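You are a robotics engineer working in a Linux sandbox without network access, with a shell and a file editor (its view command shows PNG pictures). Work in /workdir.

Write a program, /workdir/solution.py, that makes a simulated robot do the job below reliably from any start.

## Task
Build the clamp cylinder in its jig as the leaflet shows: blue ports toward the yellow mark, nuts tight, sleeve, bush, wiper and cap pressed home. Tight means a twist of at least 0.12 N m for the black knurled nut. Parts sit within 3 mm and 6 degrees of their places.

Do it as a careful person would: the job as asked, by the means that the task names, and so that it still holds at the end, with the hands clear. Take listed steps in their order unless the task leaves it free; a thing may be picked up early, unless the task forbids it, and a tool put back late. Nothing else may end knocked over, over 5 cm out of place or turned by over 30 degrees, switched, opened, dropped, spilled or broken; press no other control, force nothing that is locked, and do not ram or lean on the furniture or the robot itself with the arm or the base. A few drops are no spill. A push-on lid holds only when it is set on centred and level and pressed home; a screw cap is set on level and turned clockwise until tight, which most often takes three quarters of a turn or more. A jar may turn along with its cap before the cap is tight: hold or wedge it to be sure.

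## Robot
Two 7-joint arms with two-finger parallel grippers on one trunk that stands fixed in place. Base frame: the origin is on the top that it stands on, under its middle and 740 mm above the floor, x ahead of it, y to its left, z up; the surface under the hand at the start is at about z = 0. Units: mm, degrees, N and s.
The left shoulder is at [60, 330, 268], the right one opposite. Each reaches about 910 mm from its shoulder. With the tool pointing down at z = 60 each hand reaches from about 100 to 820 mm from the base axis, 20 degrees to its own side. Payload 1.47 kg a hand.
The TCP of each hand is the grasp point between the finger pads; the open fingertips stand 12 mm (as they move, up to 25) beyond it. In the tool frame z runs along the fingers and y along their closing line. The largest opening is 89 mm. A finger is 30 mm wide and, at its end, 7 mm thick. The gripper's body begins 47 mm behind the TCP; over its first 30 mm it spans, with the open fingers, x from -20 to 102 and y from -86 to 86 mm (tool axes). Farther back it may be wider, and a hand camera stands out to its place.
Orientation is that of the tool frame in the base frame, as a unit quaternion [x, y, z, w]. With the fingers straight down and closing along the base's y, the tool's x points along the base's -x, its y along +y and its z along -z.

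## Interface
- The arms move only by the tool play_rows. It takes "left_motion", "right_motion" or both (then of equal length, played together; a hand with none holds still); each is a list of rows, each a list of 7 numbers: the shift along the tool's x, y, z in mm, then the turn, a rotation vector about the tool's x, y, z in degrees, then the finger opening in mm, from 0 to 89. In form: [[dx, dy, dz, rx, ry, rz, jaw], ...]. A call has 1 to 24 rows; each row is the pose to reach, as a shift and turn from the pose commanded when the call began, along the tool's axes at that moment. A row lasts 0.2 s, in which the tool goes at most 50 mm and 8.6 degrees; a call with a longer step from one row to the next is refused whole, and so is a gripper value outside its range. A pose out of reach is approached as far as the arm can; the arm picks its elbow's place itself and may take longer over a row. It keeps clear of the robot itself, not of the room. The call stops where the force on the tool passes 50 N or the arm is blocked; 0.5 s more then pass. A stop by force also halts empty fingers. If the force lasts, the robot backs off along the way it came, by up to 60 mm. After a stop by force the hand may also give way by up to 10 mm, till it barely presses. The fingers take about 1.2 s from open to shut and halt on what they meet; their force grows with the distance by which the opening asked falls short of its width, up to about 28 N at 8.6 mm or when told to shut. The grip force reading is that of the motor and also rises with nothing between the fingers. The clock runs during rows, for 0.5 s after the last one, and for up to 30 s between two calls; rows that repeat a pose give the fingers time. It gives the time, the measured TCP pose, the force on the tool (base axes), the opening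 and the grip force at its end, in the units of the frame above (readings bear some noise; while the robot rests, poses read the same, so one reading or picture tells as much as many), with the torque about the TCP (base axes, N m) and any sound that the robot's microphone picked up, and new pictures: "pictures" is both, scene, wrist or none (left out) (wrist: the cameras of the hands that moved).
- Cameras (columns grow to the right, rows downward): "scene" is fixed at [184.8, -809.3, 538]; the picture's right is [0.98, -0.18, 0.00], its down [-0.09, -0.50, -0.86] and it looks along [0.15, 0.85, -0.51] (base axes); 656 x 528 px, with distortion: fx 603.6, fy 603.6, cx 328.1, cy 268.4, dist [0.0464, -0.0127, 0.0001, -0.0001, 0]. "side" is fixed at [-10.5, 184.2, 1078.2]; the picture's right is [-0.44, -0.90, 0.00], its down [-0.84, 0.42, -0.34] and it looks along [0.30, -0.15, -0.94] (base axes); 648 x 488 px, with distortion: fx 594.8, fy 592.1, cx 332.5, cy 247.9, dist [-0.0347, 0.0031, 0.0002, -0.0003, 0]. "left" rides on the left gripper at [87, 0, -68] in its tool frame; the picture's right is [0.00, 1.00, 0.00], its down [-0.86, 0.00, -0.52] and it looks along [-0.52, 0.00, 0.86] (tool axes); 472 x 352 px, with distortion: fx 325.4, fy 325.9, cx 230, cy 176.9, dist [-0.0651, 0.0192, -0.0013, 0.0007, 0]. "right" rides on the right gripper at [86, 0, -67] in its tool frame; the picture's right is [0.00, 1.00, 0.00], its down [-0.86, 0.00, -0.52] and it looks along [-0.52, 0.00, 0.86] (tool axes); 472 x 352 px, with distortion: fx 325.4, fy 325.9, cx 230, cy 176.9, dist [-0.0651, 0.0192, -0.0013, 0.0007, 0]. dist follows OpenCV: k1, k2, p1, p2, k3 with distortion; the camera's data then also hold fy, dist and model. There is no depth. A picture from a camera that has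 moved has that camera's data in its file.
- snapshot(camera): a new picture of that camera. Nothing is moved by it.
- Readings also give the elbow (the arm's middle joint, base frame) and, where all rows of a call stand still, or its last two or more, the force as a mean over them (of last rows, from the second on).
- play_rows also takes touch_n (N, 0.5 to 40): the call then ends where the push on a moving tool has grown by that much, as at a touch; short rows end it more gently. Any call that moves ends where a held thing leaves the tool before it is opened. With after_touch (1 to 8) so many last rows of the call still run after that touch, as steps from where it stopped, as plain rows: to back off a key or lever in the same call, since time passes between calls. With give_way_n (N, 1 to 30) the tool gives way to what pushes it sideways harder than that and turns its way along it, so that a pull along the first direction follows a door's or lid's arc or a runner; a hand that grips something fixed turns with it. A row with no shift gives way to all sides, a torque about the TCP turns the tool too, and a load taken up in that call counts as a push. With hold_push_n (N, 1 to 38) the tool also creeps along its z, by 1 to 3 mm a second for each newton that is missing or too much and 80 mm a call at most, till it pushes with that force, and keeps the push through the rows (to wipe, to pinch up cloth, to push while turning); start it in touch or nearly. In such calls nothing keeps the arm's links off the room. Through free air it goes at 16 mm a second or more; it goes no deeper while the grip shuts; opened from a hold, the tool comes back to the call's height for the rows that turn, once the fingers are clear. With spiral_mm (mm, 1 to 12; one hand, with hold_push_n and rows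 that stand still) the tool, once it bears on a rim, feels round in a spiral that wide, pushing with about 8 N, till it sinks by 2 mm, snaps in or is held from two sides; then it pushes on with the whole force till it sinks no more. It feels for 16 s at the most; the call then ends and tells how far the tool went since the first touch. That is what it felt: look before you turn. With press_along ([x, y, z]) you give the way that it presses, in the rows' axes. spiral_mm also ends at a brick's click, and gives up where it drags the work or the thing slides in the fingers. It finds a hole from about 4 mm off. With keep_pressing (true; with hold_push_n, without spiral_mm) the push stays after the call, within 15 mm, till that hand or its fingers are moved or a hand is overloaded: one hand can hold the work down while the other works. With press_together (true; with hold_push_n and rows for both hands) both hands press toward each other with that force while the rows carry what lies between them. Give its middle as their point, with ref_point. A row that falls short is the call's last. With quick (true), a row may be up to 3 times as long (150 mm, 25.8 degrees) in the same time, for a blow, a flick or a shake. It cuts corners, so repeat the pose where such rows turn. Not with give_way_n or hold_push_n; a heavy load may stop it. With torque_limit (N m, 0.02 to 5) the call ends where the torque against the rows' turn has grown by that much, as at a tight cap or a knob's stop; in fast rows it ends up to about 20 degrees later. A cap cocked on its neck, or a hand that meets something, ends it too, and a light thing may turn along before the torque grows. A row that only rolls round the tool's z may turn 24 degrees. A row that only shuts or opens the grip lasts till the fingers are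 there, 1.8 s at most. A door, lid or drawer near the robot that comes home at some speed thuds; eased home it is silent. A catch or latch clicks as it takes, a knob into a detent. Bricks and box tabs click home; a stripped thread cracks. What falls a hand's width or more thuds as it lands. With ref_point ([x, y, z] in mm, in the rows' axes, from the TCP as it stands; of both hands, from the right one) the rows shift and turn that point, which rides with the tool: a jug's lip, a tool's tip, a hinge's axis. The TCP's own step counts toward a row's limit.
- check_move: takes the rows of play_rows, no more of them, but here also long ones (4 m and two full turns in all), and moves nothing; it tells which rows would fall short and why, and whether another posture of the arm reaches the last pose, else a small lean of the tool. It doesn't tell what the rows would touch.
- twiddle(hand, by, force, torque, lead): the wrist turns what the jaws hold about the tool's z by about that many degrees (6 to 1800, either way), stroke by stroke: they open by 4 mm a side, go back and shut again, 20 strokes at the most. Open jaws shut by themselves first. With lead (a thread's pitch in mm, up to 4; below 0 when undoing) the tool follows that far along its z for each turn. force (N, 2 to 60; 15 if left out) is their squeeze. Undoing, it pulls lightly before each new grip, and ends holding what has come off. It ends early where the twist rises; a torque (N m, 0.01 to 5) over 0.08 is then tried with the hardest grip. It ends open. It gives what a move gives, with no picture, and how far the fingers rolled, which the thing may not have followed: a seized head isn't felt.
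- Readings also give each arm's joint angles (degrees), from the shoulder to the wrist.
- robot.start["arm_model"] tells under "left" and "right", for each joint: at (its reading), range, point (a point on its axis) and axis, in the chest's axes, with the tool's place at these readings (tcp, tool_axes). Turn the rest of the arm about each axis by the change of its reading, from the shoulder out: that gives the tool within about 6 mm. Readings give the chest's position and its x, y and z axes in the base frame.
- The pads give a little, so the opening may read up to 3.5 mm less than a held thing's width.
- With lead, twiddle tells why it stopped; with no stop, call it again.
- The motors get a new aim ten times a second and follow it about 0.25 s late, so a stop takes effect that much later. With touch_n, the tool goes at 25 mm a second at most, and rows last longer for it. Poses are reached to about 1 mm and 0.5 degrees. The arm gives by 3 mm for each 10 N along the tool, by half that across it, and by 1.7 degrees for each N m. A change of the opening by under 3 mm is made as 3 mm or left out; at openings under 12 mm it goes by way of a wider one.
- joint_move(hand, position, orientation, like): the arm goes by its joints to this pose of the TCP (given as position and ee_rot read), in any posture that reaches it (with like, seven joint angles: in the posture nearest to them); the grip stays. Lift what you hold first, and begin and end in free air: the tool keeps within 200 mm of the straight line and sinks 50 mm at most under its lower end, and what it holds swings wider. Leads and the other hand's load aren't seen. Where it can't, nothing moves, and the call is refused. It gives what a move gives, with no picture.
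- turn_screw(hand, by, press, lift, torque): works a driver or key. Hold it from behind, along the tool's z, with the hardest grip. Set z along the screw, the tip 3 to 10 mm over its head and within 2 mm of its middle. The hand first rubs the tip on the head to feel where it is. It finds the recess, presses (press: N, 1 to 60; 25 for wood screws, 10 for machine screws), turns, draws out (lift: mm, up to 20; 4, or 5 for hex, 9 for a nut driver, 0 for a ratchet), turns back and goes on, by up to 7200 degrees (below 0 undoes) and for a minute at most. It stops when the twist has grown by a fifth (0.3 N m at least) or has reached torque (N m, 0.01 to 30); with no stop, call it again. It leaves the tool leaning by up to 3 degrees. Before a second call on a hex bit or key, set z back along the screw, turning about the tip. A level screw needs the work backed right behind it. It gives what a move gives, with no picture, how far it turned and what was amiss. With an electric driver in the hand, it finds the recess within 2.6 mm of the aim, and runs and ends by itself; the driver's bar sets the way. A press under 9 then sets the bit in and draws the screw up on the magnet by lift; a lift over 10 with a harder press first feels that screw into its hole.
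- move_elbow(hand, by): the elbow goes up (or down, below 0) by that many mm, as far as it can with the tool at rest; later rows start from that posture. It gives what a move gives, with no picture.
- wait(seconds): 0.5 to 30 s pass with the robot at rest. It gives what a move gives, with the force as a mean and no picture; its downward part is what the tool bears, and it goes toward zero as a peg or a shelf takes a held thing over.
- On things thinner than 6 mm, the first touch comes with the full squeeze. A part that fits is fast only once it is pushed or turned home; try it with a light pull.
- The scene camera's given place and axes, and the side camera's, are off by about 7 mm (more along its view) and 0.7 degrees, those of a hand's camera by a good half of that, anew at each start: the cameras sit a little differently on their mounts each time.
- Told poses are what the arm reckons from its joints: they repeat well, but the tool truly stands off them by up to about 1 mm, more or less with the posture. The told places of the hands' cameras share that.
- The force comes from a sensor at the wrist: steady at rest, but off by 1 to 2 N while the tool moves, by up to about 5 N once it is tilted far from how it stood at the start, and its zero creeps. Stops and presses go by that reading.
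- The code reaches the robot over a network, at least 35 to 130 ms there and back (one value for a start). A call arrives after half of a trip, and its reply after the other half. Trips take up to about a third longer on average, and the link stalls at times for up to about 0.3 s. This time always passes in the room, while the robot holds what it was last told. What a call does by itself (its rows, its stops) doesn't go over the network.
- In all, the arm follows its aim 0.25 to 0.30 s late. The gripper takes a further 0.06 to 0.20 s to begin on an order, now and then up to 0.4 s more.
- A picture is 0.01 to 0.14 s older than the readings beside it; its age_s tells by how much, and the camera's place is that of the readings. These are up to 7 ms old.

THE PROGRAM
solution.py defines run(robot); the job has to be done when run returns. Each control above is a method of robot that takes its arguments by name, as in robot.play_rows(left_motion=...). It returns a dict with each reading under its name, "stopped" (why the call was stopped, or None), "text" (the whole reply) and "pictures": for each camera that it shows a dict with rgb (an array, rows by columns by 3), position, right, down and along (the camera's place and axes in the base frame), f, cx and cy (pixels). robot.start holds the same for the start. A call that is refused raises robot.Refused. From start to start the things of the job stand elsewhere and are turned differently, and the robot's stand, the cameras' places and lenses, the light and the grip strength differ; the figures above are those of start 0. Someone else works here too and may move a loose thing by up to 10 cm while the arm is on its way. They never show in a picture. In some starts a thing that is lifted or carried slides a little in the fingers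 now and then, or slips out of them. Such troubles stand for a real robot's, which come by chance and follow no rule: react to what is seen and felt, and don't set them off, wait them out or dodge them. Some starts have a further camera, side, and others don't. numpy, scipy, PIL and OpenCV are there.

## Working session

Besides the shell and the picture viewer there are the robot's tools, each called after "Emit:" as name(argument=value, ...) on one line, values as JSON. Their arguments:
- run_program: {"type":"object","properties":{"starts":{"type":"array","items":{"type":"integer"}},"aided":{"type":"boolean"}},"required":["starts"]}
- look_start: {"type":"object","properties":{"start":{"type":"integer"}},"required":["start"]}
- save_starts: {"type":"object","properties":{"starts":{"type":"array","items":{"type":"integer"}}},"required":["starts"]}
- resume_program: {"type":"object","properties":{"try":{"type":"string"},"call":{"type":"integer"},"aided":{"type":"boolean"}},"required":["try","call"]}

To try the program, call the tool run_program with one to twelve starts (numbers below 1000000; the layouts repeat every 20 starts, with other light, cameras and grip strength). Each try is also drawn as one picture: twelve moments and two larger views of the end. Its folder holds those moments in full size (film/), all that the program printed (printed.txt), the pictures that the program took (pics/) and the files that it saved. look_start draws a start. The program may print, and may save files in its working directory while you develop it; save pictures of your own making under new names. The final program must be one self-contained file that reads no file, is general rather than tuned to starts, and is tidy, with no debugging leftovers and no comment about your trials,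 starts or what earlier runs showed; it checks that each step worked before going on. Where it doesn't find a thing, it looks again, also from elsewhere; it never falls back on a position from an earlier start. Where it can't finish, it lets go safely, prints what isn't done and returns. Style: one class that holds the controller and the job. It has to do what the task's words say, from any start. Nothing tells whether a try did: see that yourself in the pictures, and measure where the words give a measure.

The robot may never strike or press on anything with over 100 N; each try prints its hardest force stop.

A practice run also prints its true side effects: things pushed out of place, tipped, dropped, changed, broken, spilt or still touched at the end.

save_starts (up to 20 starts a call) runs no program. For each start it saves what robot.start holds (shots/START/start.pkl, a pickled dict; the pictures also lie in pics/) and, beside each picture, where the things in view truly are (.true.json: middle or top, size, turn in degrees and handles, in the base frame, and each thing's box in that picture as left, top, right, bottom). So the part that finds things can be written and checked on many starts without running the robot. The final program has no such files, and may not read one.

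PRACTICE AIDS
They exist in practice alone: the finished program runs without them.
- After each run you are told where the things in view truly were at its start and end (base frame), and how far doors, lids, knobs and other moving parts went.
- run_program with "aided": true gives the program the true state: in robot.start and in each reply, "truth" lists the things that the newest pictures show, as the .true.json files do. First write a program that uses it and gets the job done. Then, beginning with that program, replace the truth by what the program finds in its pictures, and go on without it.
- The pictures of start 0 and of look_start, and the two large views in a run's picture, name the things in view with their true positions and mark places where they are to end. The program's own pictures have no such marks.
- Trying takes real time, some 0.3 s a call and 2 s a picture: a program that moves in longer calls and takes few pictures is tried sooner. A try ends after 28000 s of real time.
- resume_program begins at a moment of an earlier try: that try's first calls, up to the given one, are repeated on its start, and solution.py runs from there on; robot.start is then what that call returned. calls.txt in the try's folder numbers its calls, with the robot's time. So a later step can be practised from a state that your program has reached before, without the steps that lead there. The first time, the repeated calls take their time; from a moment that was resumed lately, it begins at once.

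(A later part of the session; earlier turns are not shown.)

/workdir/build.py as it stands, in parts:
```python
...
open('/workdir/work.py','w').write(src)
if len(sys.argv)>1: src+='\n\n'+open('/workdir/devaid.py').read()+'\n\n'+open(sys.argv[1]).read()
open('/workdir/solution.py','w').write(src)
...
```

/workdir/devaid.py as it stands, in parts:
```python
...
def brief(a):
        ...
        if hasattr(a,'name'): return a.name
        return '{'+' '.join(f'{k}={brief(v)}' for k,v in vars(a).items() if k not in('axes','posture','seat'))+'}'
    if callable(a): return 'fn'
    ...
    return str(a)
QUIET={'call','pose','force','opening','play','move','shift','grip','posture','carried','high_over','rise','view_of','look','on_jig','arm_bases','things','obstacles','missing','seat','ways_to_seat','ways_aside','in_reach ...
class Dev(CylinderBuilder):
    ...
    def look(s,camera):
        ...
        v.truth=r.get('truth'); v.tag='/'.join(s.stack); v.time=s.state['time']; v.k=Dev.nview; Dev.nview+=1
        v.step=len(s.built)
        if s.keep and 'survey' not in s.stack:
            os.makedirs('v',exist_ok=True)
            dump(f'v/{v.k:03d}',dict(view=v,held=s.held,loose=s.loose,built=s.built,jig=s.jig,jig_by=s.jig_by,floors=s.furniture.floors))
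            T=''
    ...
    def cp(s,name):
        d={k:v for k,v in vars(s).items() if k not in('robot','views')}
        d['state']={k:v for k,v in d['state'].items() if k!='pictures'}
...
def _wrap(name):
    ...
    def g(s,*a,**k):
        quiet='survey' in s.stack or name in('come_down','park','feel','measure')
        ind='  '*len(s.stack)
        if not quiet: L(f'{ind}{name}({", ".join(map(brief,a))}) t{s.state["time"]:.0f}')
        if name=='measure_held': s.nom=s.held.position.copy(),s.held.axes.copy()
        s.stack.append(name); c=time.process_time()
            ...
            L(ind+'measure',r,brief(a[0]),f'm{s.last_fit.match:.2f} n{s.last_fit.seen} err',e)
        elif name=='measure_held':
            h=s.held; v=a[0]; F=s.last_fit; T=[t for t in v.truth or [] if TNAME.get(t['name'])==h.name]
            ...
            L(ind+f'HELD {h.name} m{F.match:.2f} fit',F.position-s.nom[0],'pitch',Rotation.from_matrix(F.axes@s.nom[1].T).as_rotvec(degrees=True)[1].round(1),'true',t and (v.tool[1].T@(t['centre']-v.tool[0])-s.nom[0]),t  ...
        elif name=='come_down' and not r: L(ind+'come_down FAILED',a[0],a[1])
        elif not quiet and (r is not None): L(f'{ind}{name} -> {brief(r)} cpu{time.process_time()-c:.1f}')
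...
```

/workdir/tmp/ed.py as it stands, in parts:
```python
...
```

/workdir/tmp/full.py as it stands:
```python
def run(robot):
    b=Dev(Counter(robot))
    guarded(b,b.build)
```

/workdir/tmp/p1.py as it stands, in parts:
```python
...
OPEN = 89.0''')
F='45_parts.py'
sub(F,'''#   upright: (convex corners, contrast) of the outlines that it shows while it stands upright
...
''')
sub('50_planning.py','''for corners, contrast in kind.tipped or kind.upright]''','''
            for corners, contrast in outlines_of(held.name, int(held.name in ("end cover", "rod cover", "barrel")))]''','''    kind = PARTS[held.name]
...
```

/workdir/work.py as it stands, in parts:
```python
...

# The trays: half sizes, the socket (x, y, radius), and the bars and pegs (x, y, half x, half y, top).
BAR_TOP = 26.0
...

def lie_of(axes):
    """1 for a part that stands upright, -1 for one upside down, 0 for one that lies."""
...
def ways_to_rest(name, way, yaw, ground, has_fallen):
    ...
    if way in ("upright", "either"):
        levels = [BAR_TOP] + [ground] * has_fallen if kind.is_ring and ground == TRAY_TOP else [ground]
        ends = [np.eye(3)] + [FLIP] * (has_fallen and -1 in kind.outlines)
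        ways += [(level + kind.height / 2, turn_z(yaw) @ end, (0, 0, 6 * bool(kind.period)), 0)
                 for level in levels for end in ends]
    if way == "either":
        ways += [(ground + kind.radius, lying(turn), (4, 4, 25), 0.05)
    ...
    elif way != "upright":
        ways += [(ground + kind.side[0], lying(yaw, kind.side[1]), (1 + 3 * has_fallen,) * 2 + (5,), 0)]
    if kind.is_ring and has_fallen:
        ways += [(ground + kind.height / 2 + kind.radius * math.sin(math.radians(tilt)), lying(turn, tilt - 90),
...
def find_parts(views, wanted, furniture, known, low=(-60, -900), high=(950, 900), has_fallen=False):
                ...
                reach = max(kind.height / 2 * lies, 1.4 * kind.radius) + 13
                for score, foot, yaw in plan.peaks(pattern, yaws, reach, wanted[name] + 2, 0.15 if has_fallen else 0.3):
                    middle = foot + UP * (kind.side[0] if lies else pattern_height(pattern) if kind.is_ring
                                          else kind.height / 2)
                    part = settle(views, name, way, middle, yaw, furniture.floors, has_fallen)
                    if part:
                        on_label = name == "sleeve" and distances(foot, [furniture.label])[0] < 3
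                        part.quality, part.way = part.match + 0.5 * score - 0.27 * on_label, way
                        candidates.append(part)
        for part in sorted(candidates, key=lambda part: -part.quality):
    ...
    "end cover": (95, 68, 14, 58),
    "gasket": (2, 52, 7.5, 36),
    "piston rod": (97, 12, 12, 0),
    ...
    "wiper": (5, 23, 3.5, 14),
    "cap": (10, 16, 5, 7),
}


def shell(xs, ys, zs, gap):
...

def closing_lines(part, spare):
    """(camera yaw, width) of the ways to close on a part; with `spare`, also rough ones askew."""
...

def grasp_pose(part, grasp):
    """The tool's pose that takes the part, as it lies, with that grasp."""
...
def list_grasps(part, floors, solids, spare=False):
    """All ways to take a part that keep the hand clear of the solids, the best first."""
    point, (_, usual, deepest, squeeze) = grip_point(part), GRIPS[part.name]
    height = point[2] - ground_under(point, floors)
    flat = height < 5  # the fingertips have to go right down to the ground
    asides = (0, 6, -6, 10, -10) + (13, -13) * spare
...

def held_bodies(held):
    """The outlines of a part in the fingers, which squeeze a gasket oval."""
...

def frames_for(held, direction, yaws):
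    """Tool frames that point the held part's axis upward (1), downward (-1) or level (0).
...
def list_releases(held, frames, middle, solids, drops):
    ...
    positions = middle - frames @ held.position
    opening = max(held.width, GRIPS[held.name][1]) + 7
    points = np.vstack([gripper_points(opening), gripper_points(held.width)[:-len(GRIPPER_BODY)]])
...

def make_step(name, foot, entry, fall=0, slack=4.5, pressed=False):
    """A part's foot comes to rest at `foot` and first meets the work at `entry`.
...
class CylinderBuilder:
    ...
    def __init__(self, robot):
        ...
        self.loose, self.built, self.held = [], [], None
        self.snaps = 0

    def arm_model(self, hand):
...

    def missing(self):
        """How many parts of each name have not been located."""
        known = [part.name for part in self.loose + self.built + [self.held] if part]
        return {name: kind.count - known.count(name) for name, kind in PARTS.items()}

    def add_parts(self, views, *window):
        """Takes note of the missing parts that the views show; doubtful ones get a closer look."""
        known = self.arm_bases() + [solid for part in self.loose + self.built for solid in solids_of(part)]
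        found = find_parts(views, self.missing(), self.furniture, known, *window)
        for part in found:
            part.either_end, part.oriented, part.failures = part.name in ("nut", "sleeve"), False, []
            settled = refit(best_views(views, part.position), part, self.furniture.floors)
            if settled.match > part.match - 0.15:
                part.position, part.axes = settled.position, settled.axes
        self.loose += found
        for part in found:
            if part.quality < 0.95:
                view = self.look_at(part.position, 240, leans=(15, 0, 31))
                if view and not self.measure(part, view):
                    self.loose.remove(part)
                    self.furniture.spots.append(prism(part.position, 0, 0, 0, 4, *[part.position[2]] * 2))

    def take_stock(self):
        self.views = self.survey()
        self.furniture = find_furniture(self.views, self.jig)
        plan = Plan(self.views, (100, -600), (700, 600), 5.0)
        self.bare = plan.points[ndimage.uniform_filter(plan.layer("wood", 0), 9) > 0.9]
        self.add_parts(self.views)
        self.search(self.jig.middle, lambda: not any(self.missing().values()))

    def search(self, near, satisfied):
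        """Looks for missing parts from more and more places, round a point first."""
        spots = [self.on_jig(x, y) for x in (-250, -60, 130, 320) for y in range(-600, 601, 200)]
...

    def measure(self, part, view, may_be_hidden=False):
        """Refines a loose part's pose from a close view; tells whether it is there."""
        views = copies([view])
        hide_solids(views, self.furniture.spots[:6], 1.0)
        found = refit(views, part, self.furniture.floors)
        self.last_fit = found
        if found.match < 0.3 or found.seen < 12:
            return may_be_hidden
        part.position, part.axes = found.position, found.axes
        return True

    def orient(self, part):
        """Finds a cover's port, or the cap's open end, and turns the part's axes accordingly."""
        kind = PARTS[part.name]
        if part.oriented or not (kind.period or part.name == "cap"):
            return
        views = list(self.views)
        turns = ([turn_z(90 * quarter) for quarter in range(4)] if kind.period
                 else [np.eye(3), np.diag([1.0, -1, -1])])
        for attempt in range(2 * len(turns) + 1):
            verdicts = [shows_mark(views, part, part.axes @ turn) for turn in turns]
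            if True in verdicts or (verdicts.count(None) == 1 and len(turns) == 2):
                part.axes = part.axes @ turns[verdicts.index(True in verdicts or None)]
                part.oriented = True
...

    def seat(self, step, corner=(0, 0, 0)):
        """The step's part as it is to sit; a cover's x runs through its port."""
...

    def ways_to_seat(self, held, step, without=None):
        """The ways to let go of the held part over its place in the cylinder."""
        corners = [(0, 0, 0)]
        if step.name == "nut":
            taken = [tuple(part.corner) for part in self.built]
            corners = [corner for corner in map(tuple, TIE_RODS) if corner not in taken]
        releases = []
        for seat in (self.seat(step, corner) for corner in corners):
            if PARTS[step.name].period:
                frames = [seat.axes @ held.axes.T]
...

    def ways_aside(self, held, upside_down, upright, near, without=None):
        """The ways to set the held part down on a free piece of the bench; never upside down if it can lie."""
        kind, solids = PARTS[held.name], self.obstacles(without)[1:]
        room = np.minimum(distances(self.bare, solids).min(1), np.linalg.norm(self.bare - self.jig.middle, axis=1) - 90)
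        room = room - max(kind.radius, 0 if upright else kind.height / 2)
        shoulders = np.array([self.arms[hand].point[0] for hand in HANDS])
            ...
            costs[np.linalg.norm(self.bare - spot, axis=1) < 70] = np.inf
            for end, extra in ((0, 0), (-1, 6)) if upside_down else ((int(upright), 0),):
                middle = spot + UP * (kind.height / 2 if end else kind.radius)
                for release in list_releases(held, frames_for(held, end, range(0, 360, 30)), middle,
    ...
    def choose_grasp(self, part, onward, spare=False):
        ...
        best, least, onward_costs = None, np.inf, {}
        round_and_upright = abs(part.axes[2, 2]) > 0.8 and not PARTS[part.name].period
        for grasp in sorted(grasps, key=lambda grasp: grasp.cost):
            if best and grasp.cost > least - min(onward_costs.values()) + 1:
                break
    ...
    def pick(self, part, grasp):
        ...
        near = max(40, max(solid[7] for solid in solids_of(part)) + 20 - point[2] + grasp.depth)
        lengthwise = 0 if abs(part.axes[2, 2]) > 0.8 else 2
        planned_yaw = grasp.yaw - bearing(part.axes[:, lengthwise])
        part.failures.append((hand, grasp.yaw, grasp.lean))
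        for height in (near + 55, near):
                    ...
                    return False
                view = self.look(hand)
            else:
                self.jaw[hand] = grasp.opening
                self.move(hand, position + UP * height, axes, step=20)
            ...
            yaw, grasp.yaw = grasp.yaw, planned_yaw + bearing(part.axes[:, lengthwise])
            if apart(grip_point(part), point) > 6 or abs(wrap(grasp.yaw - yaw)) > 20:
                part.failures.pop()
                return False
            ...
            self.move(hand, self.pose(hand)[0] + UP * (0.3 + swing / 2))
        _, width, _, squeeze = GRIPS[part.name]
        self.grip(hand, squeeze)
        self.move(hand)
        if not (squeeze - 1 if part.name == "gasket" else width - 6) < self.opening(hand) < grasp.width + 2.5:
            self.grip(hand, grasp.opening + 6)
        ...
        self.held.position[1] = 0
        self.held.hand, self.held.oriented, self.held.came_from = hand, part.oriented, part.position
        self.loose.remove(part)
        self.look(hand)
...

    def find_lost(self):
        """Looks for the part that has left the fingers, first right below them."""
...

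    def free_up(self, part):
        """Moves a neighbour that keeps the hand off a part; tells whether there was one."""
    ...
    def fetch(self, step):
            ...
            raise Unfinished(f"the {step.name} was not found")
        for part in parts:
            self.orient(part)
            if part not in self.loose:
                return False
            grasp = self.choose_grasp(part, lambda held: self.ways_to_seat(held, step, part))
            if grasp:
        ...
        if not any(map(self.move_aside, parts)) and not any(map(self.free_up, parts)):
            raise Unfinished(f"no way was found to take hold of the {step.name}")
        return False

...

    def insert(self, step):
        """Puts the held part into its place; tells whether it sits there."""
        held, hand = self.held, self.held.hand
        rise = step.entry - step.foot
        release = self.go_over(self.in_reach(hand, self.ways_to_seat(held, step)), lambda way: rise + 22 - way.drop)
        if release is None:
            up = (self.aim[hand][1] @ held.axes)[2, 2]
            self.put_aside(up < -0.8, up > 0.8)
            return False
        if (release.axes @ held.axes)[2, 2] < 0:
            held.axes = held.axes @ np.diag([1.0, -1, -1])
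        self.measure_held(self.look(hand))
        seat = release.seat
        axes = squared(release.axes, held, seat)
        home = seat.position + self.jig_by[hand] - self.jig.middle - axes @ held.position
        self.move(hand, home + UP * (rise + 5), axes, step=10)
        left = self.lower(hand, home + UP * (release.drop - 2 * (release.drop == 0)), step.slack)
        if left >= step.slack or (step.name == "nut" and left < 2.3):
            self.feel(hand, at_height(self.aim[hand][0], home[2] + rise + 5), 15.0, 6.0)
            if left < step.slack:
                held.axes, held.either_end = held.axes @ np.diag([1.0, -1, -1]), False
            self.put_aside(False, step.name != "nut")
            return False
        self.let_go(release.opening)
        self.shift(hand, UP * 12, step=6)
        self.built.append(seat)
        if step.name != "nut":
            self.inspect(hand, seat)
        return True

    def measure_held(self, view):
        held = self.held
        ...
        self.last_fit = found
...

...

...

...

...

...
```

View /workdir/tmp/a.png

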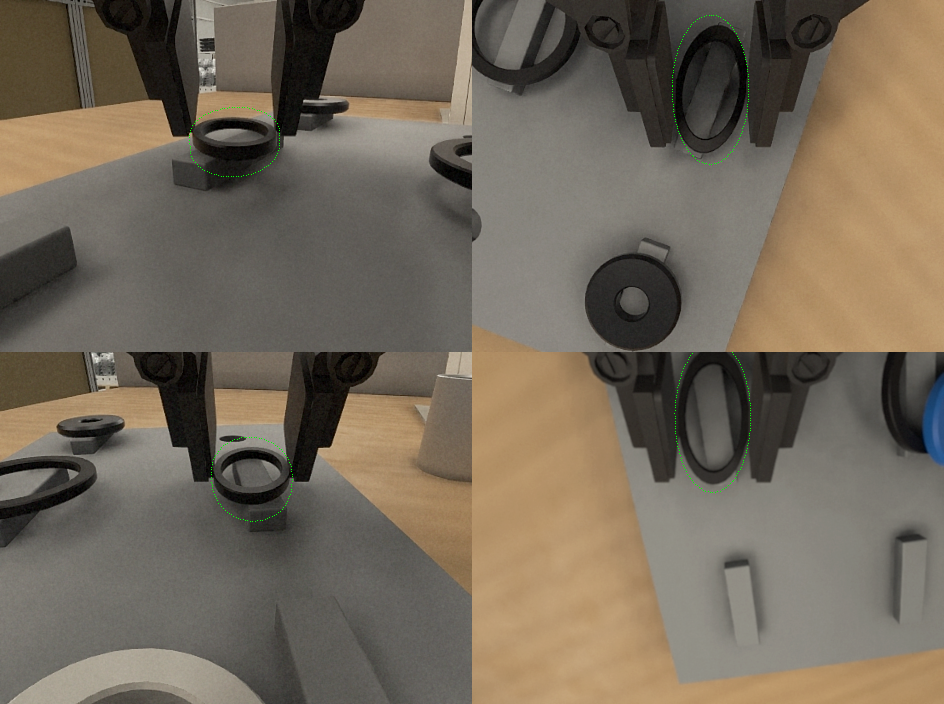

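```bash
cd /workdir/tmp; cat > p2.py <<'E'
from ed import *
F='45_parts.py'
sub(F,'''        levels = [BAR_TOP] + [ground] * has_fallen if kind.is_ring and ground == TRAY_TOP else [ground]
        ends = [np.eye(3)] + [FLIP] * (has_fallen and -1 in kind.outlines)
        ways += [(level + kind.height / 2, turn_z(yaw) @ end, (0, 0, 6 * bool(kind.period)), 0)
                 for level in levels for end in ends]
''','''        levels = [ground] * has_fallen + [BAR_TOP] if kind.is_ring and ground == TRAY_TOP else [ground]
        ends = [np.eye(3)] + [FLIP] * (has_fallen and -1 in kind.outlines)
        ways += [(level + kind.height / 2, turn_z(yaw) @ end, (0, 0, 6 * bool(kind.period)), 0.03 * k)
                 for k, level in enumerate(levels) for end in ends]
''','''        ways += [(ground + kind.side[0], lying(yaw, kind.side[1]), (1 + 3 * has_fallen,) * 2 + (5,), 0)]
''','''        ways += [(ground + kind.side[0] + prop * kind.height / 120, lying(yaw, kind.side[1] - prop),
                  (3, 3, 5) if has_fallen else (1, 1, 5), prop / 200) for prop in (0, 7, 14)[:1 + 2 * has_fallen]]
''')
F='50_planning.py'
sub(F,'"gasket": (2, 52, 7.5, 36)','"gasket": (2, 52, 7.5, 26)',
'''    "cap": (10, 16, 5, 7),
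}
''','''    "cap": (10, 16, 5, 7),
}
OTHER_GRIPS = {("end cover", 0): (72, 49, 7, 40), ("rod cover", -1): (14, 58, 6.5, 49), ("bush", -1): (14, 26, 6, 17)}
''')
block(F,'def closing_lines(','def grasp_pose(','''def grip_for(part):
    return OTHER_GRIPS.get((part.name, lie_of(part.axes)), GRIPS[part.name])


def closing_lines(part, spare):
    """(camera yaw, width) of the ways to close on a part; with `spare`, also rough ones askew."""
    width, kind = grip_for(part)[1], PARTS[part.name]
    if is_askew(part):
        return [(bearing(part.axes[:, 2]) + turn + off, width) for turn in (0, 180) for off in (0, 20, -20)[:1 + 2 * spare]]
    if not lie_of(part.axes):
        turns = range(0, 360, 10 if spare and kind.height < 25 else 180)
        return [(bearing(part.axes[:, 2]) + turn, round(np.abs(heading(turn)) @ [width, kind.height, 0]))
                for turn in turns]
    first = bearing(part.axes[:, 0]) + 45 * (part.name == "end cover")
    return [(first + turn, width) for turn in range(0, 360, kind.period or 15)]


def grip_point(part):
    """Where the pads' middle is to be; an end cover that lies is taken by its upper tie rods."""
    point = part.position + part.axes[:, 2] * (grip_for(part)[0] - PARTS[part.name].height / 2)
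    return point + UP * 22 * (part.name == "end cover" and not lie_of(part.axes))


''')
sub(F,'''grip_point(part), GRIPS[part.name]''','''grip_point(part), grip_for(part)''',
'''    flat = height < 5  #''','''    flat = height < 5 and not is_askew(part)  #''',
'''    opening = max(held.width, GRIPS[held.name][1]) + 7''','''    opening = (GRIPS["gasket"][1] if held.name == "gasket" else round(held.width) + 1) + 7''')
block(F,'def held_bodies(','def frames_for(','')
sub(F,'''def make_step(name, foot, entry, fall=0, slack=4.5, pressed=False):''','''def make_step(name, foot, entry, fall=0, slack=4.5, pressed=False):''')

F='70_job.py'
block(F,'    def missing(self):','    def take_stock(self):','''    def missing(self):
        """How many parts of each name have not been located."""
        known = [part.name for part in self.loose + self.built + [self.held] if part and part is not self.unseen]
        return {name: kind.count - known.count(name) for name, kind in PARTS.items()}

    def add_parts(self, views, *window):
        """Takes note of the missing parts that the views show; doubtful ones get a closer look."""
        wanted, has_fallen = self.missing(), bool(window)
        # A ring may have fallen onto another one.
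        known = [part for part in self.loose if wanted["nut"] or wanted[part.name] or not PARTS[part.name].is_ring]
        known = self.arm_bases() + [solid for part in known + self.built for solid in solids_of(part)]
        found = find_parts(views, wanted, self.furniture, known, *window, has_fallen=has_fallen)
        for part in found:
            part.views = best_views(views, part.position) if has_fallen else []
            settled = refit(best_views(views, part.position), part, self.furniture.floors)
            if settled.match > part.match - 0.15:
                part.position, part.axes = settled.position, settled.axes
        self.loose += found
        for part in found:
            if part.quality < 0.95 or has_fallen:
                view = self.look_closer(part)
                if view and not self.measure(part, view):
                    self.loose.remove(part)
                    self.furniture.spots.append(prism(part.position, 0, 0, 0, 4, *[part.position[2]] * 2))

    def look_closer(self, part):
        """A close picture of a part, from another side than the last one."""
        seen_from = bearing(part.position - part.views[-1].origin) if part.views else 90 * len(part.failures)
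        return (self.look_at(part.position, 240, leans=(0, 15, -15), yaws=seen_from + np.arange(60, 301, 15))
                or self.look_at(part.position, 280, leans=(15, 0, 31, -15, -30, 50)))

''')
block(F,'    def measure(self, part','    def orient(self','''    def measure(self, part, view, may_be_hidden=False):
        """Refines a loose part's pose from a close view; tells whether it is there."""
        views, floors = copies([view]), self.furniture.floors
        hide_solids(views, self.furniture.spots[:6], 1.0)
        found = refit(views, part, floors)
        if (part.views or found.match < 0.45) and not may_be_hidden:
            lie, doubt = lie_of(part.axes), 0.15
            way = "either" if "either" in PARTS[part.name].patterns else "upright" if lie or is_askew(part) else "fallen"
            yaw = bearing(part.axes[:, 0 if lie else 2])
            other = settle(part.views[-2:] + views, part.name, way, part.position, yaw, floors, True)
            if other and other.match > found.match + (-doubt if part.views else doubt):
                found = other
        self.last_fit = found
        if found.match < 0.3 or found.seen < 12:
            return may_be_hidden
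        if abs(found.axes[:, 2] @ part.axes[:, 2]) < 0.7:
            part.oriented, part.either_end = False, part.name in EITHER_END
        elif found.axes[:, 2] @ part.axes[:, 2] < 0 and -1 not in PARTS[part.name].outlines:
            found.axes = found.axes @ FLIP
        part.position, part.axes, part.views = found.position, found.axes, part.views and part.views + views
        return True

''')
sub(F,'''else [np.eye(3), np.diag([1.0, -1, -1])])''','''else [np.eye(3), FLIP])''',
'''        if part.oriented or not (kind.period or part.name == "cap"):
            return
        views = list(self.views)''','''        if part.oriented or not (kind.period or part.name == "cap"):
            return
        views = list(part.views or self.views * part.at_start)''',
'''    def ways_aside(self, held, upside_down, upright, near, without=None):
        """The ways to set the held part down on a free piece of the bench; never upside down if it can lie."""
        kind, solids = PARTS[held.name], self.obstacles(without)[1:]
''','''    def ways_aside(self, held, lie, near, without=None):
        """The ways to set the held part down on a free piece of the bench, nearer to upright than its lie."""
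        kind, solids = PARTS[held.name], self.obstacles(without)[1:]
        if lie > 0 or kind.is_ring:
            ends = {1: 0}
        elif lie < 0:
            ends = {0: 0, -1: 8}
        else:
            ends = {1: 0, 0: 8} if kind.radius > 20 else {0: 0, 1: 8}
''','''max(kind.radius, 0 if upright else kind.height / 2)''','''max(kind.radius, kind.height / 2 * (0 in ends))''',
'''            for end, extra in ((0, 0), (-1, 6)) if upside_down else ((int(upright), 0),):
''','''            for end, extra in ends.items():
''')
sub(F,'''            if best and grasp.cost''','''            if best and grasp.cost''','''abs(part.axes[2, 2]) > 0.8 and not PARTS[part.name].period''','''abs(part.axes[2, 2]) > 0.99 and not PARTS[part.name].period''',
'''        lengthwise = 0 if abs(part.axes[2, 2]) > 0.8 else 2
        planned_yaw = grasp.yaw - bearing(part.axes[:, lengthwise])
''','''        lengthwise = 0 if lie_of(part.axes) and not is_askew(part) else 2
        planned_yaw, planned_rise = grasp.yaw - bearing(part.axes[:, lengthwise]), math.asin(0.999 * part.axes[2, 2])
''','''            if apart(grip_point(part), point) > 6 or abs(wrap(grasp.yaw - yaw)) > 20:
''','''            if (np.linalg.norm(grip_point(part) - point) > 6 or abs(wrap(grasp.yaw - yaw)) > 20
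                    or abs(math.asin(0.999 * part.axes[2, 2]) - planned_rise) > 0.15):
''','''        _, width, _, squeeze = GRIPS[part.name]
''','''        _, width, _, squeeze = grip_for(part)
''','''(squeeze - 1 if part.name == "gasket" else width - 6)''','''(squeeze + 0.5 if part.name == "gasket" else width - 6)''',
'''        self.look(hand)
        self.shift(hand, UP * 15, step=8)
''','''        self.held.first_seen = self.see_held()
        self.shift(hand, UP * 15, step=8)
''')
block(F,'    def find_lost(self):','    def free_up(self','''    def see_held(self):
        """The pose in which the hand's camera sees a large part held along the fingers; None for any other."""
        held = self.held
        if held.name not in ("end cover", "piston rod", "rod cover") or held.axes[2, 2] > -0.8:
            return None
        spread = (2, 0.5, 3, 1, 3, 3 * bool(PARTS[held.name].period))
        guess = getattr(held, "first_seen", None) or held
        found = fit([in_tool_frame(self.look(held.hand))], outlines_of(held.name, 1), guess.position, guess.axes,
                    spread, (14, 7, 3, 2))
        return found if found.match > 0.45 else None

    def follow_slide(self):
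        """Takes account of how far the held part has slid in the fingers since it was gripped."""
        held, before = self.held, self.held.first_seen
        now = before and self.see_held()
        if now:
            turn = Rotation.from_matrix(now.axes @ before.axes.T)
            if np.linalg.norm(now.position - before.position) > 3 or turn.magnitude() > 0.045:
                held.position, held.axes = held.position + now.position - before.position, turn.as_matrix() @ held.axes
                held.first_seen = now

    def lost_part(self):
        """Gives the part that has left the fingers, at the place where it did."""
        held, self.held = self.held, None
        position, axes = self.pose(held.hand)
        return loose_part(held.name, position + axes @ held.position, axes @ held.axes)

    def look_for(self, part):
        self.search(part.position, lambda: not self.missing()[part.name])

    def let_go(self, opening):
        """Opens the hand; gives the part at the place where it was let go."""
        held, part = self.held, self.lost_part()
        part.either_end, part.oriented = held.either_end, held.oriented
        self.grip(held.hand, opening)
        self.move(held.hand)
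        return part

    def put_aside(self):
        """Sets the held part down on the bench."""
        held, hand = self.held, self.held.hand
        options = self.in_reach(hand, self.ways_aside(held, held.lie, held.came_from))
        release = self.go_over(options, lambda _: 20)
        if release is None:
            raise Unfinished(f"no free place was found for the {held.name}")
        self.feel(hand, release.position - UP * 1.5, 3.0)
        part = self.let_go(release.opening)
        part.position, part.axes = laid_down(part, self.furniture.floors)
        self.loose.append(part)
        self.shift(hand, UP * 20, step=10)

    def grasp_to_move(self, part):
        return self.choose_grasp(part, lambda held: self.ways_aside(held, lie_of(part.axes), part.position, part), True)

    def move_aside(self, part):
        """Moves a loose part to a free place; tells whether there was a way to try it."""
        grasp = self.grasp_to_move(part)
        try:
            if grasp and self.pick(part, grasp):
                self.put_aside()
        except Lost:
            self.look_for(self.lost_part())
        return grasp is not None

''')
sub(F,'''        self.held.hand, self.held.oriented, self.held.came_from = hand, part.oriented, part.position
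''','''        vars(self.held).update(hand=hand, oriented=part.oriented, came_from=part.position, lie=lie_of(part.axes))
''','''        self.loose.remove(part)
        self.search(part.position, lambda: not self.missing()[part.name])
''','''        self.loose.remove(part)
        self.look_for(part)
''','''        for part in parts:
            self.orient(part)
''','''        for part in parts:
            if PARTS[part.name].period and lie_of(part.axes) < 1:
                continue
            self.orient(part)
''','''            raise Unfinished(f"no way was found to take hold of the {step.name}")
''','''            part = parts[0]
            part.failures.append((None, 0, 0))
            view = self.look_closer(part)
            if view and not self.measure(part, view):
                self.lose_sight_of(part)
''')
block(F,'    def insert(self, step):','    # ------------------------------------------------------------ pressing','''    def insert(self, step):
        """Puts the held part into its place and lets go; gives its seat, or None where it had to be put aside."""
        held, hand = self.held, self.held.hand
        rise = step.entry - step.foot
        release = self.go_over(self.in_reach(hand, self.ways_to_seat(held, step)), lambda way: rise + 22 - way.drop)
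        if release is None:
            return self.put_aside()
        if (release.axes @ held.axes)[2, 2] < 0:
            held.axes, held.lie = held.axes @ FLIP, -held.lie
        self.follow_slide()
        seat = release.seat
        axes = squared(release.axes, held, seat)
        home = self.seen_by(hand, seat.position) - axes @ held.position
        self.move(hand, home + UP * (rise + 5), axes, step=10)
        left = self.lower(hand, home + UP * (release.drop - 2 * (release.drop == 0)), step.slack)
        wrong_end = step.name == "nut" and left < 2.3  # only one end of a nut catches on the thread
        if left >= step.slack or wrong_end:
            self.feel(hand, at_height(self.aim[hand][0], home[2] + rise + 5), 15.0, 6.0)
            if wrong_end:
                held.axes, held.lie, held.either_end = held.axes @ FLIP, -held.lie, False
            return self.put_aside()
        self.let_go(release.opening)
        self.shift(hand, UP * 12, step=6)
        return seat

    def sight(self, step, seat):
        """The pose of a part in the cylinder, seen from low down; None where it does not show there."""
        view = self.look_at(seat.position, 230, leans=(-35, -25, -15, 0), yaws=self.jig.yaw + np.arange(0, 360, 90))
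        if view is None:
            return None
        kind, home = PARTS[seat.name], self.seen_by(view.camera, seat.position)

        def best(guesses, spread):
            return max((fit_part([view], seat.name, home + shift, axes, spread) for shift, axes in guesses),
                       key=lambda found: found.match)

        rises = (0, NUT_CAUGHT - seat.position[2]) if step.name == "nut" else (0,)
        found = best([(UP * rise, seat.axes) for rise in rises], (1, 1, 0.7, 1, 1, 2 * bool(kind.period)))
        self.last_fit = [found]
        if kind.is_ring and not step.pressed:
            tilt, rise, off = (11, 4.5, 3) if seat.name == "gasket" else (22, 6.5, 1.5)
            cocked = best([(UP * rise + off * heading(low), lying(low, tilt - 90)) for low in range(0, 360, 45)],
                          (1.5, 1.5, 1.5, 5, 5, 0))
            self.last_fit.append(cocked)
            found = cocked if cocked.match > found.match + 0.1 and cocked.tilt > 6 else found
        if found.match < 0.35:
            found = best([(UP * rise, seat.axes) for rise in np.arange(6, step.entry - step.foot + 4, 4)],
                         (2, 2, 1.5, 3, 3, 3 * bool(kind.period)))
            self.last_fit.append(found)
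            found.perched = True
            return found if found.match > 0.55 else None
        found.perched = step.name == "nut" and found.position[2] < (NUT_CAUGHT + seat.position[2]) / 2
        return found

    def nudge(self, ring, seat):
        """Strokes a ring that has come down askew toward its high side, with the slanted fingertips.

        A gasket hangs on the cover's boss and is pushed by its low side; other rings are drawn off the rod's hub.
        """
        high, is_gasket = bearing(-ring.axes[:, 2]), seat.name == "gasket"
        side, radius, over = (high + 180, 27.5, 1.7) if is_gasket else (high, 13, 3.2)
        poses = []
        for azimuth in self.jig.yaw + np.arange(0, 360, 90):
            corner = seat.position + radius * heading(azimuth) + UP * (PARTS[seat.name].height / 2 + over)
            poses += [(corner - axes @ [edge, 0, finger_reach(0)], axes, 0, (wrap(azimuth - side) / 25) ** 2)
                      for axes, edge in ((tool_axes(azimuth + 180, -30), -15), (tool_axes(azimuth, 30), 15))]
        station = self.station(poses)
        hand, floor = station.hand, station.position[2]
        self.feel(hand, station.position + UP * 22, 3.0)
        self.feel(hand, station.position, 2.0, 2.0)
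        for _ in range(4):
            position = self.aim[hand][0]
            self.feel(hand, position + 1.5 * heading(high) - UP * np.clip(position[2] - floor, 0, 4), 4.0, 2.0)
            if not is_gasket and self.pose(hand)[0][2] < floor + 1.5:
                break
        self.shift(hand, UP * 20, step=8)

    def sits(self, step, seat):
        """Looks at a part that has gone into the cylinder and levels it; tells whether it is in its place."""
        self.built.append(seat)
        for _ in range(5):
            found = self.sight(step, seat)
            if found is None:
                self.unseen = seat
                self.look_for(seat)
                is_elsewhere, self.unseen = not self.missing()[seat.name], None
                if is_elsewhere:
                    self.built.remove(seat)
                else:
                    self.doubts.append(f"the {seat.name} was not seen in its place")
                return not is_elsewhere
            if found.perched:
                self.built.remove(seat)
                self.loose.append(loose_part(seat.name, found.position, found.axes))
                if step.name == "nut" and found.position[2] < NUT_CAUGHT:
                    self.loose[-1].axes, self.loose[-1].either_end = found.axes @ FLIP, False
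                return False
            if not is_askew(found):
                return True
            self.nudge(found, seat)
        self.doubts.append(f"the {seat.name} did not lie flat")
        return True

    def seat_below(self, step, part):
        """The free seat over which a part has left the fingers, if there is one."""
        seats = [seat for seat in self.free_seats(step) if apart(seat.position, part.position) < 12]
        return seats[0] if seats and part.name == step.name else None

''')
sub(F,'''        corners = [(0, 0, 0)]
        if step.name == "nut":
            taken = [tuple(part.corner) for part in self.built]
            corners = [corner for corner in map(tuple, TIE_RODS) if corner not in taken]
        releases = []
        for seat in (self.seat(step, corner) for corner in corners):
''','''        releases = []
        for seat in self.free_seats(step):
''')
block(F,'    def seat(self, step','    def ways_to_seat(','''    def free_seats(self, step):
        """The step's part as it can come to sit; a cover's x runs through its port."""
        taken = [part.corner for part in self.built]
        corners = [corner for corner in map(tuple, TIE_RODS) if corner not in taken] if step.name == "nut" else [(0, 0, 0)]
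        return [Record(name=step.name, position=self.on_jig(*corner) + UP * (step.foot + PARTS[step.name].height / 2),
                       axes=turn_z(self.jig.yaw + 180), corner=corner) for corner in corners]

    def seen_by(self, hand, point):
        """A point of the jig as that hand finds it."""
        return point + self.jig_by[hand] - self.jig.middle

''')
sub(F,'''over one of the (position, axes, opening) poses; gives that one."""''','''over one of the (position, axes, opening, cost) poses; gives that one."""''',
'''            offset = self.jig_by[hand] - self.jig.middle
            stations = [Record(position=position + offset, axes=axes, opening=opening, cost=0.5 * (hand in self.parked))
                        for position, axes, opening in poses]
''','''            stations = [Record(position=self.seen_by(hand, position), axes=axes, opening=opening,
                               cost=cost + 0.5 * (hand in self.parked)) for position, axes, opening, cost in poses]
''','''finger_reach(13.5) - 1], axes, 13.5) for''','''finger_reach(13.5) - 1], axes, 13.5, 0) for''',
'''tool_axes(self.jig.yaw + turn), opening)''','''tool_axes(self.jig.yaw + turn), opening, 0)''',
'''tool_axes(tangent + turn), 22) for''','''tool_axes(tangent + turn), 22, 0) for''',
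'''            self.look(hand)
            self.feel(hand, station.position + UP * 6''','''            self.feel(hand, station.position + UP * 6''',
'''        self.look(station.hand)
''','',
'''            self.shift(hand, UP * 30, step=6)
            self.aim[hand] = self.pose(hand)
''','''            self.aim[hand] = self.pose(hand)
            self.shift(hand, UP * 14, step=5)
            self.aim[hand] = self.pose(hand)
            self.grip(hand, station.opening + 10)
            self.feel(hand, self.aim[hand][0] + UP * 20, 6.0, 5.0)
''','''if np.array_equal(part.corner, corner)]''','''if part.corner == tuple(corner)]''',
'''                if self.fetch(step) and self.insert(step):
                    break
            except Lost:
                self.find_lost()
''','''                seat = self.fetch(step) and self.insert(step)
            except Lost:
                part = self.lost_part()
                seat = self.seat_below(step, part) or self.look_for(part)
            if seat and self.sits(step, seat):
                break
''')
block(F,'    def build(self):',None,'''    def build(self):
        self.take_stock()
        self.clear_jig()
        for step in STEPS:
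            self.install(step)
            self.done += 1

    def let_go_safely(self):
        """Sets down what a hand still holds, if need be where it came from."""
        try:
            self.put_aside()
        except Unfinished:
            held, hand = self.held, self.held.hand
            axes = self.aim[hand][1]
            self.rise(hand)
            self.move(hand, at_height(held.came_from - axes @ held.position, self.aim[hand][0][2]))
            self.feel(hand, at_height(self.aim[hand][0], 0))
            self.let_go(held.width + 10)

    def run(self):
        """Does the job, leaves the hands clear of it, and tells what is not done."""
        try:
            self.build()
        except (Unfinished, self.robot.Refused) as reason:
            print(f"Stopped: {reason}. Not done: {', '.join(step.name for step in STEPS[self.done:])}.")
        try:
            if self.held:
                self.let_go_safely()
        except Lost:
            print(f"The {self.lost_part().name} slipped out of the fingers.")
        for hand in HANDS:
            self.park(hand)
        for doubt in self.doubts:
            print(f"In doubt: {doubt}.")
        if self.done == len(STEPS):
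            print("The cylinder is built.")


def run(robot):
    CylinderBuilder(robot).run()
''')
sub('60_class.py','''        self.snaps = 0
''','''        self.unseen = None  # a part that did not show in the cylinder and is being looked for
        self.snaps, self.done, self.doubts = 0, 0, []
''')
F='45_parts.py'
sub(F,'''def lie_of(axes):''','''def loose_part(name, position, axes):
    """A part outside the cylinder. `views` gathers the pictures of one that may rest in any way."""
    return Record(name=name, position=position, axes=axes, either_end=name in EITHER_END, oriented=False,
                  at_start=False, views=[], failures=[])


def lie_of(axes):''','''# The trays: half sizes''','''EITHER_END = ("nut", "sleeve", "barrel")  # both ends look alike

# The trays: half sizes''',
'''                    part = settle(views, name, way, middle, yaw, furniture.floors, has_fallen)
                    if part:
                        on_label = name == "sleeve" and distances(foot, [furniture.label])[0] < 3
                        part.quality, part.way = part.match + 0.5 * score - 0.27 * on_label, way
''','''                    found = settle(views, name, way, middle, yaw, furniture.floors, has_fallen)
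                    if found:
                        on_label = name == "sleeve" and distances(foot, [furniture.label])[0] < 3
                        part = loose_part(name, found.position, found.axes)
                        part.match, part.quality = found.match, found.match + 0.5 * score - 0.27 * on_label
''')
sub('70_job.py','''            part.views = best_views(views, part.position) if has_fallen else []
''','''            part.at_start, part.views = not has_fallen, best_views(views, part.position) * has_fallen
''')
E
python3 p2.py; cd ..; python3 - <<'E'
s=open('devaid.py').read()
a=s.index("        elif name=='measure_held':"); b=s.index("        elif name=='come_down'")
s=s[:a]+'''        elif name=='sight':
            T=[t for t in s.last_view.truth or [] if TNAME.get(t['name'])==a[1].name]; t=min(T,key=lambda t:np.linalg.norm(t['centre']-a[1].position),default=None)
            L(ind+'SIGHT',a[1].name,'v',s.last_view.k,' | '.join(f'm{F.match:.2f} t{F.tilt:.0f} {F.position-a[1].position}' for F in s.last_fit),'true',t and (t['centre']-a[1].position),t and t['tilt'],'->',r and (r.perched,round(r.tilt)))
        elif name=='follow_slide':
            h=s.held; L(ind+'SLIDE',h.name,'w',h.width,s.opening(h.hand),(h.position-s.nom[0]),Rotation.from_matrix(h.axes@s.nom[1].T).as_rotvec(degrees=True))
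'''+s[b:]
s=s.replace("if name=='measure_held': s.nom","if name=='follow_slide': s.nom").replace("v.step=len(s.built)","v.step=len(s.built); s.last_view=v")
s=s.replace("'shielded'}","'shielded','run','free_seats','seen_by','see_held','lost_part','seat_below'}")
s=s.replace("name in('come_down','park','feel','measure')","name in('come_down','park','feel','measure','follow_slide','sight','let_go','lower','look_at','push_down')")
s=s.replace("if k not in('robot','views')}","if k not in('robot','views','last_view')}")
s=s.replace("loose=s.loose,built","loose=[Record(**{**vars(p),'views':[]}) for p in s.loose],built")
s=s.replace("if k not in('axes','posture','seat'))","if k not in('axes','posture','seat','views'))")
open('devaid.py','w').write(s)
open('tmp/full.py','w').write('''def run(robot):
    b=Dev(Counter(robot))
    guarded(b,b.run)
    s=robot.snapshot(camera='scene')
''')
E
python3 build.py tmp/full.py; python3 -m pyflakes work.py; cd tmp; sed -i 's/tl=\[min(got,key=lambda p:np.linalg.norm(p.position-t\[.centre.\])).tilt for t in T\]/tl=[90*(not lie_of(min(got,key=lambda p:np.linalg.norm(p.position-t["centre"])).axes)) for t in T]/' t9.py; time python3 t9.py
```

```text
2261 lines
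20 t 1+7 n17
21 t 1+7 n17
22 t 1+7 n17
23 t 1+7 n17
24 t 1+7 n17 |blue seal 2.8 q1.43
25 t 1+7 n17 |piston rod 2.8 q1.31 |sleeve 2.6 q1.18
26 t 1+7 n17
27 t 1+7 n17
28 t 1+7 n17 |piston rod 2.7 q1.25
29 t 1+7 n16 |sleeve 999.0 q9.00
30 t 1+7 n17 |end cover 2.6 q1.08 |nut 2.8 q1.27
31 t 1+7 n17 |barrel 2.6 q1.41 |blue seal 2.5 q1.43
32 t 1+7 n17 |white ring 2.8 q1.32
33 t 1+7 n17
34 t 1+7 n17 |piston rod 3.3 q1.30 |nut 1.4 q0.93
35 t 1+7 n17
36 t 1+7 n17 |barrel 2.5 q1.21
37 t 1+7 n17 |end cover 1.1 q0.91 |white ring 3.2 q1.35 |bush 2.5 q1.21 |cap 0.5 q0.94 |sleeve 2.8 q1.13 |nut 2.1 q0.81
38 t 1+7 n17
39 t 1+7 n17 |end cover 2.6 q1.04
python3.13: No module named pyflakes

real	1m20.704s
user	2m37.780s
sys	0m0.979s
```

```bash
cd /workdir/tmp; cat > t27.py <<'E'
from dv import *
d=sv(29); F=find_furniture(d['views'],d['jig']); t=[t for t in d['things'] if 'sleeve' in t['name']][0]; print(t, d['jig'])
c=np.array(t['centre'])
views=copies(d['views']); hide_solids(views,F.spots)
plan=Plan(views,c[:2]-200,c[:2]+200,2.0,F.floors)
for sc,foot,yaw in plan.peaks(PARTS['sleeve'].patterns['either'],[0],27,4,0.1):
    f=settle(views,'sleeve','either',foot+UP*7,0,F.floors,False); print(sc,foot,f.position,f.match,f.tilt,lowest_point(f))
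save([cv2.resize(rect(v,c,(0,-1,0),(1,0,0),50,3,0),None,fx=1,fy=1) for v in best_views(views,c)],3)
E
python3 t27.py
```

```text
{'name': 'brass cushion sleeve', 'centre': [290.0, 40.0, 10.0], 'size': [20.0, 20.0, 14.0], 'yaw': 68.0, 'tilt': 90, 'foot_top_z': [-4.0, 24.0]} Record(middle=array([350.28, 149.85,   0.  ]), yaw=np.float64(0.01857820737367298))
0.72797203 [210. -48.  18.] [209.78 -47.52  31.02] 0.4936708860759494 86.80375521161199 20.540742687823617
0.7133214 [292. 174.  10.] [291.68 175.39  17.66] 0.4766355140186916 86.82756619012092 7.1859053691416666
0.710444 [292. 126.  10.] [290.11 125.69  19.73] 0.4205607476635514 82.22806780381799 8.773252388113773
0.6805121 [290.  40.   0.] [289.31  39.81   9.39] 0.46017699115044247 89.78385395528854 -0.7365796852493816
```

View /workdir/tmp/a.png

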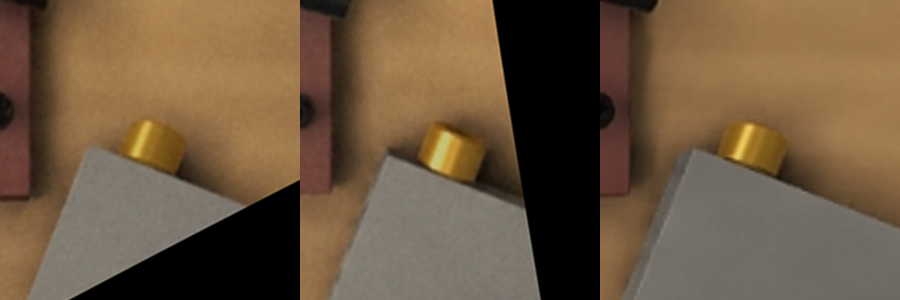

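```bash
cd /workdir/tmp; python3 - <<'E'
from ed import *
sub('45_parts.py','wanted[name] + 2, 0.15','wanted[name] + 5, 0.15')
E
cat > lint.py <<'E'
import ast,builtins,re,sys
src=open('/workdir/work.py').read(); T=ast.parse(src)
stored={n.id for n in ast.walk(T) if isinstance(n,ast.Name) and isinstance(n.ctx,ast.Store)}|{n.name for n in ast.walk(T) if isinstance(n,(ast.FunctionDef,ast.ClassDef))}|{a.arg for n in ast.walk(T) if isinstance(n,ast.arguments) for a in n.args+n.kwonlyargs+[x for x in(n.vararg,n.kwarg) if x]}|{(a.asname or a.name) for n in ast.walk(T) if isinstance(n,(ast.Import,ast.ImportFrom)) for a in n.names}|{n.name for n in ast.walk(T) if isinstance(n,ast.ExceptHandler)}
loads={n.id for n in ast.walk(T) if isinstance(n,ast.Name) and isinstance(n.ctx,ast.Load)}
print('undefined',loads-stored-set(dir(builtins)))
at=[n for n in ast.walk(T) if isinstance(n,ast.Attribute) and isinstance(n.value,ast.Name) and n.value.id=='self']
meth={n.name for c in T.body if isinstance(c,ast.ClassDef) for n in c.body if isinstance(n,ast.FunctionDef)}
print('self.?',{n.attr for n in at if isinstance(n.ctx,ast.Load)}-{n.attr for n in at if isinstance(n.ctx,ast.Store)}-meth)
top={n.name for n in T.body if isinstance(n,(ast.FunctionDef,ast.ClassDef))}|{t.id for n in T.body if isinstance(n,ast.Assign) for x in n.targets for t in ast.walk(x) if isinstance(t,ast.Name)}
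print('unused',top-loads-{'run'},meth-{n.attr for n in ast.walk(T) if isinstance(n,ast.Attribute)}-{'__init__'})
print('long',[i+1 for i,l in enumerate(src.splitlines()) if len(l)>120])
E
cd ..; python3 build.py tmp/full.py; cd tmp; python3 lint.py; cat > t28.py <<'E'
from off import *
import time
from multiprocessing import Pool
def prep(call):
    b=load('042_start10',call); b.unseen=None; b.doubts=[]
    for p in b.loose: p.views=[]; p.at_start=True
    for p in b.built: p.corner=tuple(p.corner)
    return b
C=dict(cps('042_start10')[::-1])
def one(a):
    name,lie=a; b=prep(C[name]); step=[s for s in STEPS if s.name==name][0]; k=PARTS[name]
    b.loose=[p for p in b.loose if p.name!=name]
    spot=np.array([300,160,0.]) if name not in('end cover','piston rod') else np.array([560,170,0.])
    p=loose_part(name,spot+UP*(k.height/2 if lie else k.side[0]),{1:np.eye(3),-1:FLIP,0:lying(40,k.side[1])}.get(lie) if abs(lie)<2 else lying(40,lie-90))
    if lie>2: p.position=spot+UP*(k.height/2+k.radius*math.sin(math.radians(lie)))
    if name=='nut': p.either_end=False
    out=f'{name} {lie}:'; t0=time.time()
    for n in range(4):
        b.loose.append(p)
        g=None if k.period and lie_of(p.axes)<1 else b.choose_grasp(p,lambda h:b.ways_to_seat(h,step,p))
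        if g:
            r=b.in_reach(g.hand,b.ways_to_seat(held_as(p,g.position,g.axes,g.closed),step,p),p)[0]
            out+=f' SEAT {brief(g)} drop{r.drop} tz{r.axes[2,2]:.2f}'; break
        g=b.grasp_to_move(p)
        if not g: out+=' STUCK'; break
        h=held_as(p,g.position,g.axes,g.closed); b.loose.remove(p)
        r=b.in_reach(g.hand,b.ways_aside(h,lie_of(p.axes),p.position))[0]
        q=loose_part(name,r.position+r.axes@h.position,r.axes@h.axes); q.either_end=p.either_end; q.position,q.axes=laid_down(q,b.furniture.floors); p=q
        out+=f' {brief(g)} -> lie{lie_of(p.axes)} drop{r.drop} c{r.cost:.1f};'
    return out+f' {time.time()-t0:.0f}s'
if __name__=='__main__':
    cv2.setNumThreads(1)
    J=[('end cover',0),('rod cover',0),('rod cover',-1),('barrel',0),('bush',0),('bush',-1),('cap',-1),('cap',0),('nut',-1),('sleeve',0),('piston rod',0),('gasket',16),('blue seal',50),('piston plate',25),('wiper',1)]
    for o in Pool(2).imap(one,J): print(o,flush=True)
E
python3 t28.py
```

```text
2261 lines
undefined set()
self.? set()
unused set() set()
long [545, 548, 890, 982, 1016, 1532, 1575, 1800]
end cover 0: grasp(left yaw220 lean0 aside0 d7.0 o61 c0.1) -> lie1 drop0 c3.3; SEAT grasp(left yaw135 lean0 aside0 d14.0 o80 c0.2) drop0 tz-1.00 3s
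rod cover 0: grasp(right yaw220 lean0 aside0 d6.5 o70 c0.0) -> lie0 drop0 c8.6; grasp(right yaw240 lean-40 aside0 d6.5 o70 c1.3) -> lie1 drop0 c0.7; SEAT grasp(right yaw-150 lean0 aside0 d6.5 o70 c0.0) drop0 tz-1.00 30s
rod cover -1: grasp(right yaw270 lean0 aside0 d6.5 o70 c0.0) -> lie-1 drop0 c8.6; grasp(right yaw240 lean0 aside0 d6.5 o70 c0.0) -> lie-1 drop0 c8.3; grasp(right yaw240 lean0 aside0 d6.5 o70 c0.0) -> lie-1 drop0 c8.3; grasp(right yaw240 lean0 aside0 d6.5 o70 c0.0) -> lie-1 drop0 c8.3; 53s
barrel 0: grasp(left yaw220 lean-15 aside0 d5.0 o59 c0.5) -> lie1 drop0 c0.9; SEAT grasp(right yaw255 lean0 aside0 d5.0 o59 c0.0) drop8 tz-1.00 32s
bush 0: SEAT grasp(right yaw220 lean0 aside-6 d4.0 o38 c0.5) drop26 tz-0.00 8s
bush -1: grasp(right yaw240 lean0 aside0 d6.0 o38 c0.0) -> lie-1 drop0 c8.2; grasp(right yaw240 lean0 aside0 d6.0 o38 c0.0) -> lie-1 drop0 c8.2; grasp(right yaw240 lean0 aside0 d6.0 o38 c0.0) -> lie-1 drop0 c8.2; grasp(right yaw240 lean0 aside0 d6.0 o38 c0.0) -> lie-1 drop0 c8.2; 32s
cap -1: grasp(right yaw240 lean0 aside0 d5.0 o28 c0.0) -> lie-1 drop0 c8.1; grasp(right yaw240 lean0 aside0 d5.0 o28 c0.0) -> lie-1 drop0 c8.1; grasp(right yaw240 lean0 aside0 d5.0 o28 c0.0) -> lie-1 drop0 c8.1; grasp(right yaw240 lean0 aside0 d5.0 o28 c0.0) -> lie-1 drop0 c8.1; 29s
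cap 0: SEAT grasp(right yaw220 lean0 aside0 d5.0 o28 c0.0) drop0 tz-0.00 1s
nut -1: grasp(right yaw240 lean0 aside0 d6.5 o28 c0.0) -> lie-1 drop0 c8.1; grasp(right yaw240 lean0 aside0 d6.5 o28 c0.0) -> lie-1 drop0 c8.1; grasp(right yaw240 lean0 aside0 d6.5 o28 c0.0) -> lie-1 drop0 c8.1; grasp(right yaw240 lean0 aside0 d6.5 o28 c0.0) -> lie-1 drop0 c8.1; 32s
sleeve 0: SEAT grasp(right yaw220 lean-15 aside-6 d2.8 o32 c1.4) drop4 tz-0.26 28s
piston rod 0: grasp(left yaw40 lean0 aside0 d6.9 o24 c0.7) -> lie0 drop0 c2.5; SEAT grasp(right yaw330 lean0 aside0 d6.9 o24 c0.6) drop0 tz0.12 2s
gasket 16: STUCK 0s
blue seal 50: SEAT grasp(left yaw40 lean50 aside0 d5.5 o51 c2.3) drop46 tz-1.00 30s
piston plate 25: SEAT grasp(right yaw220 lean-15 aside0 d5.3 o50 c0.5) drop54 tz-0.98 7s
wiper 1: SEAT grasp(right yaw240 lean0 aside0 d3.0 o35 c0.1) drop10 tz-1.00 1s
```

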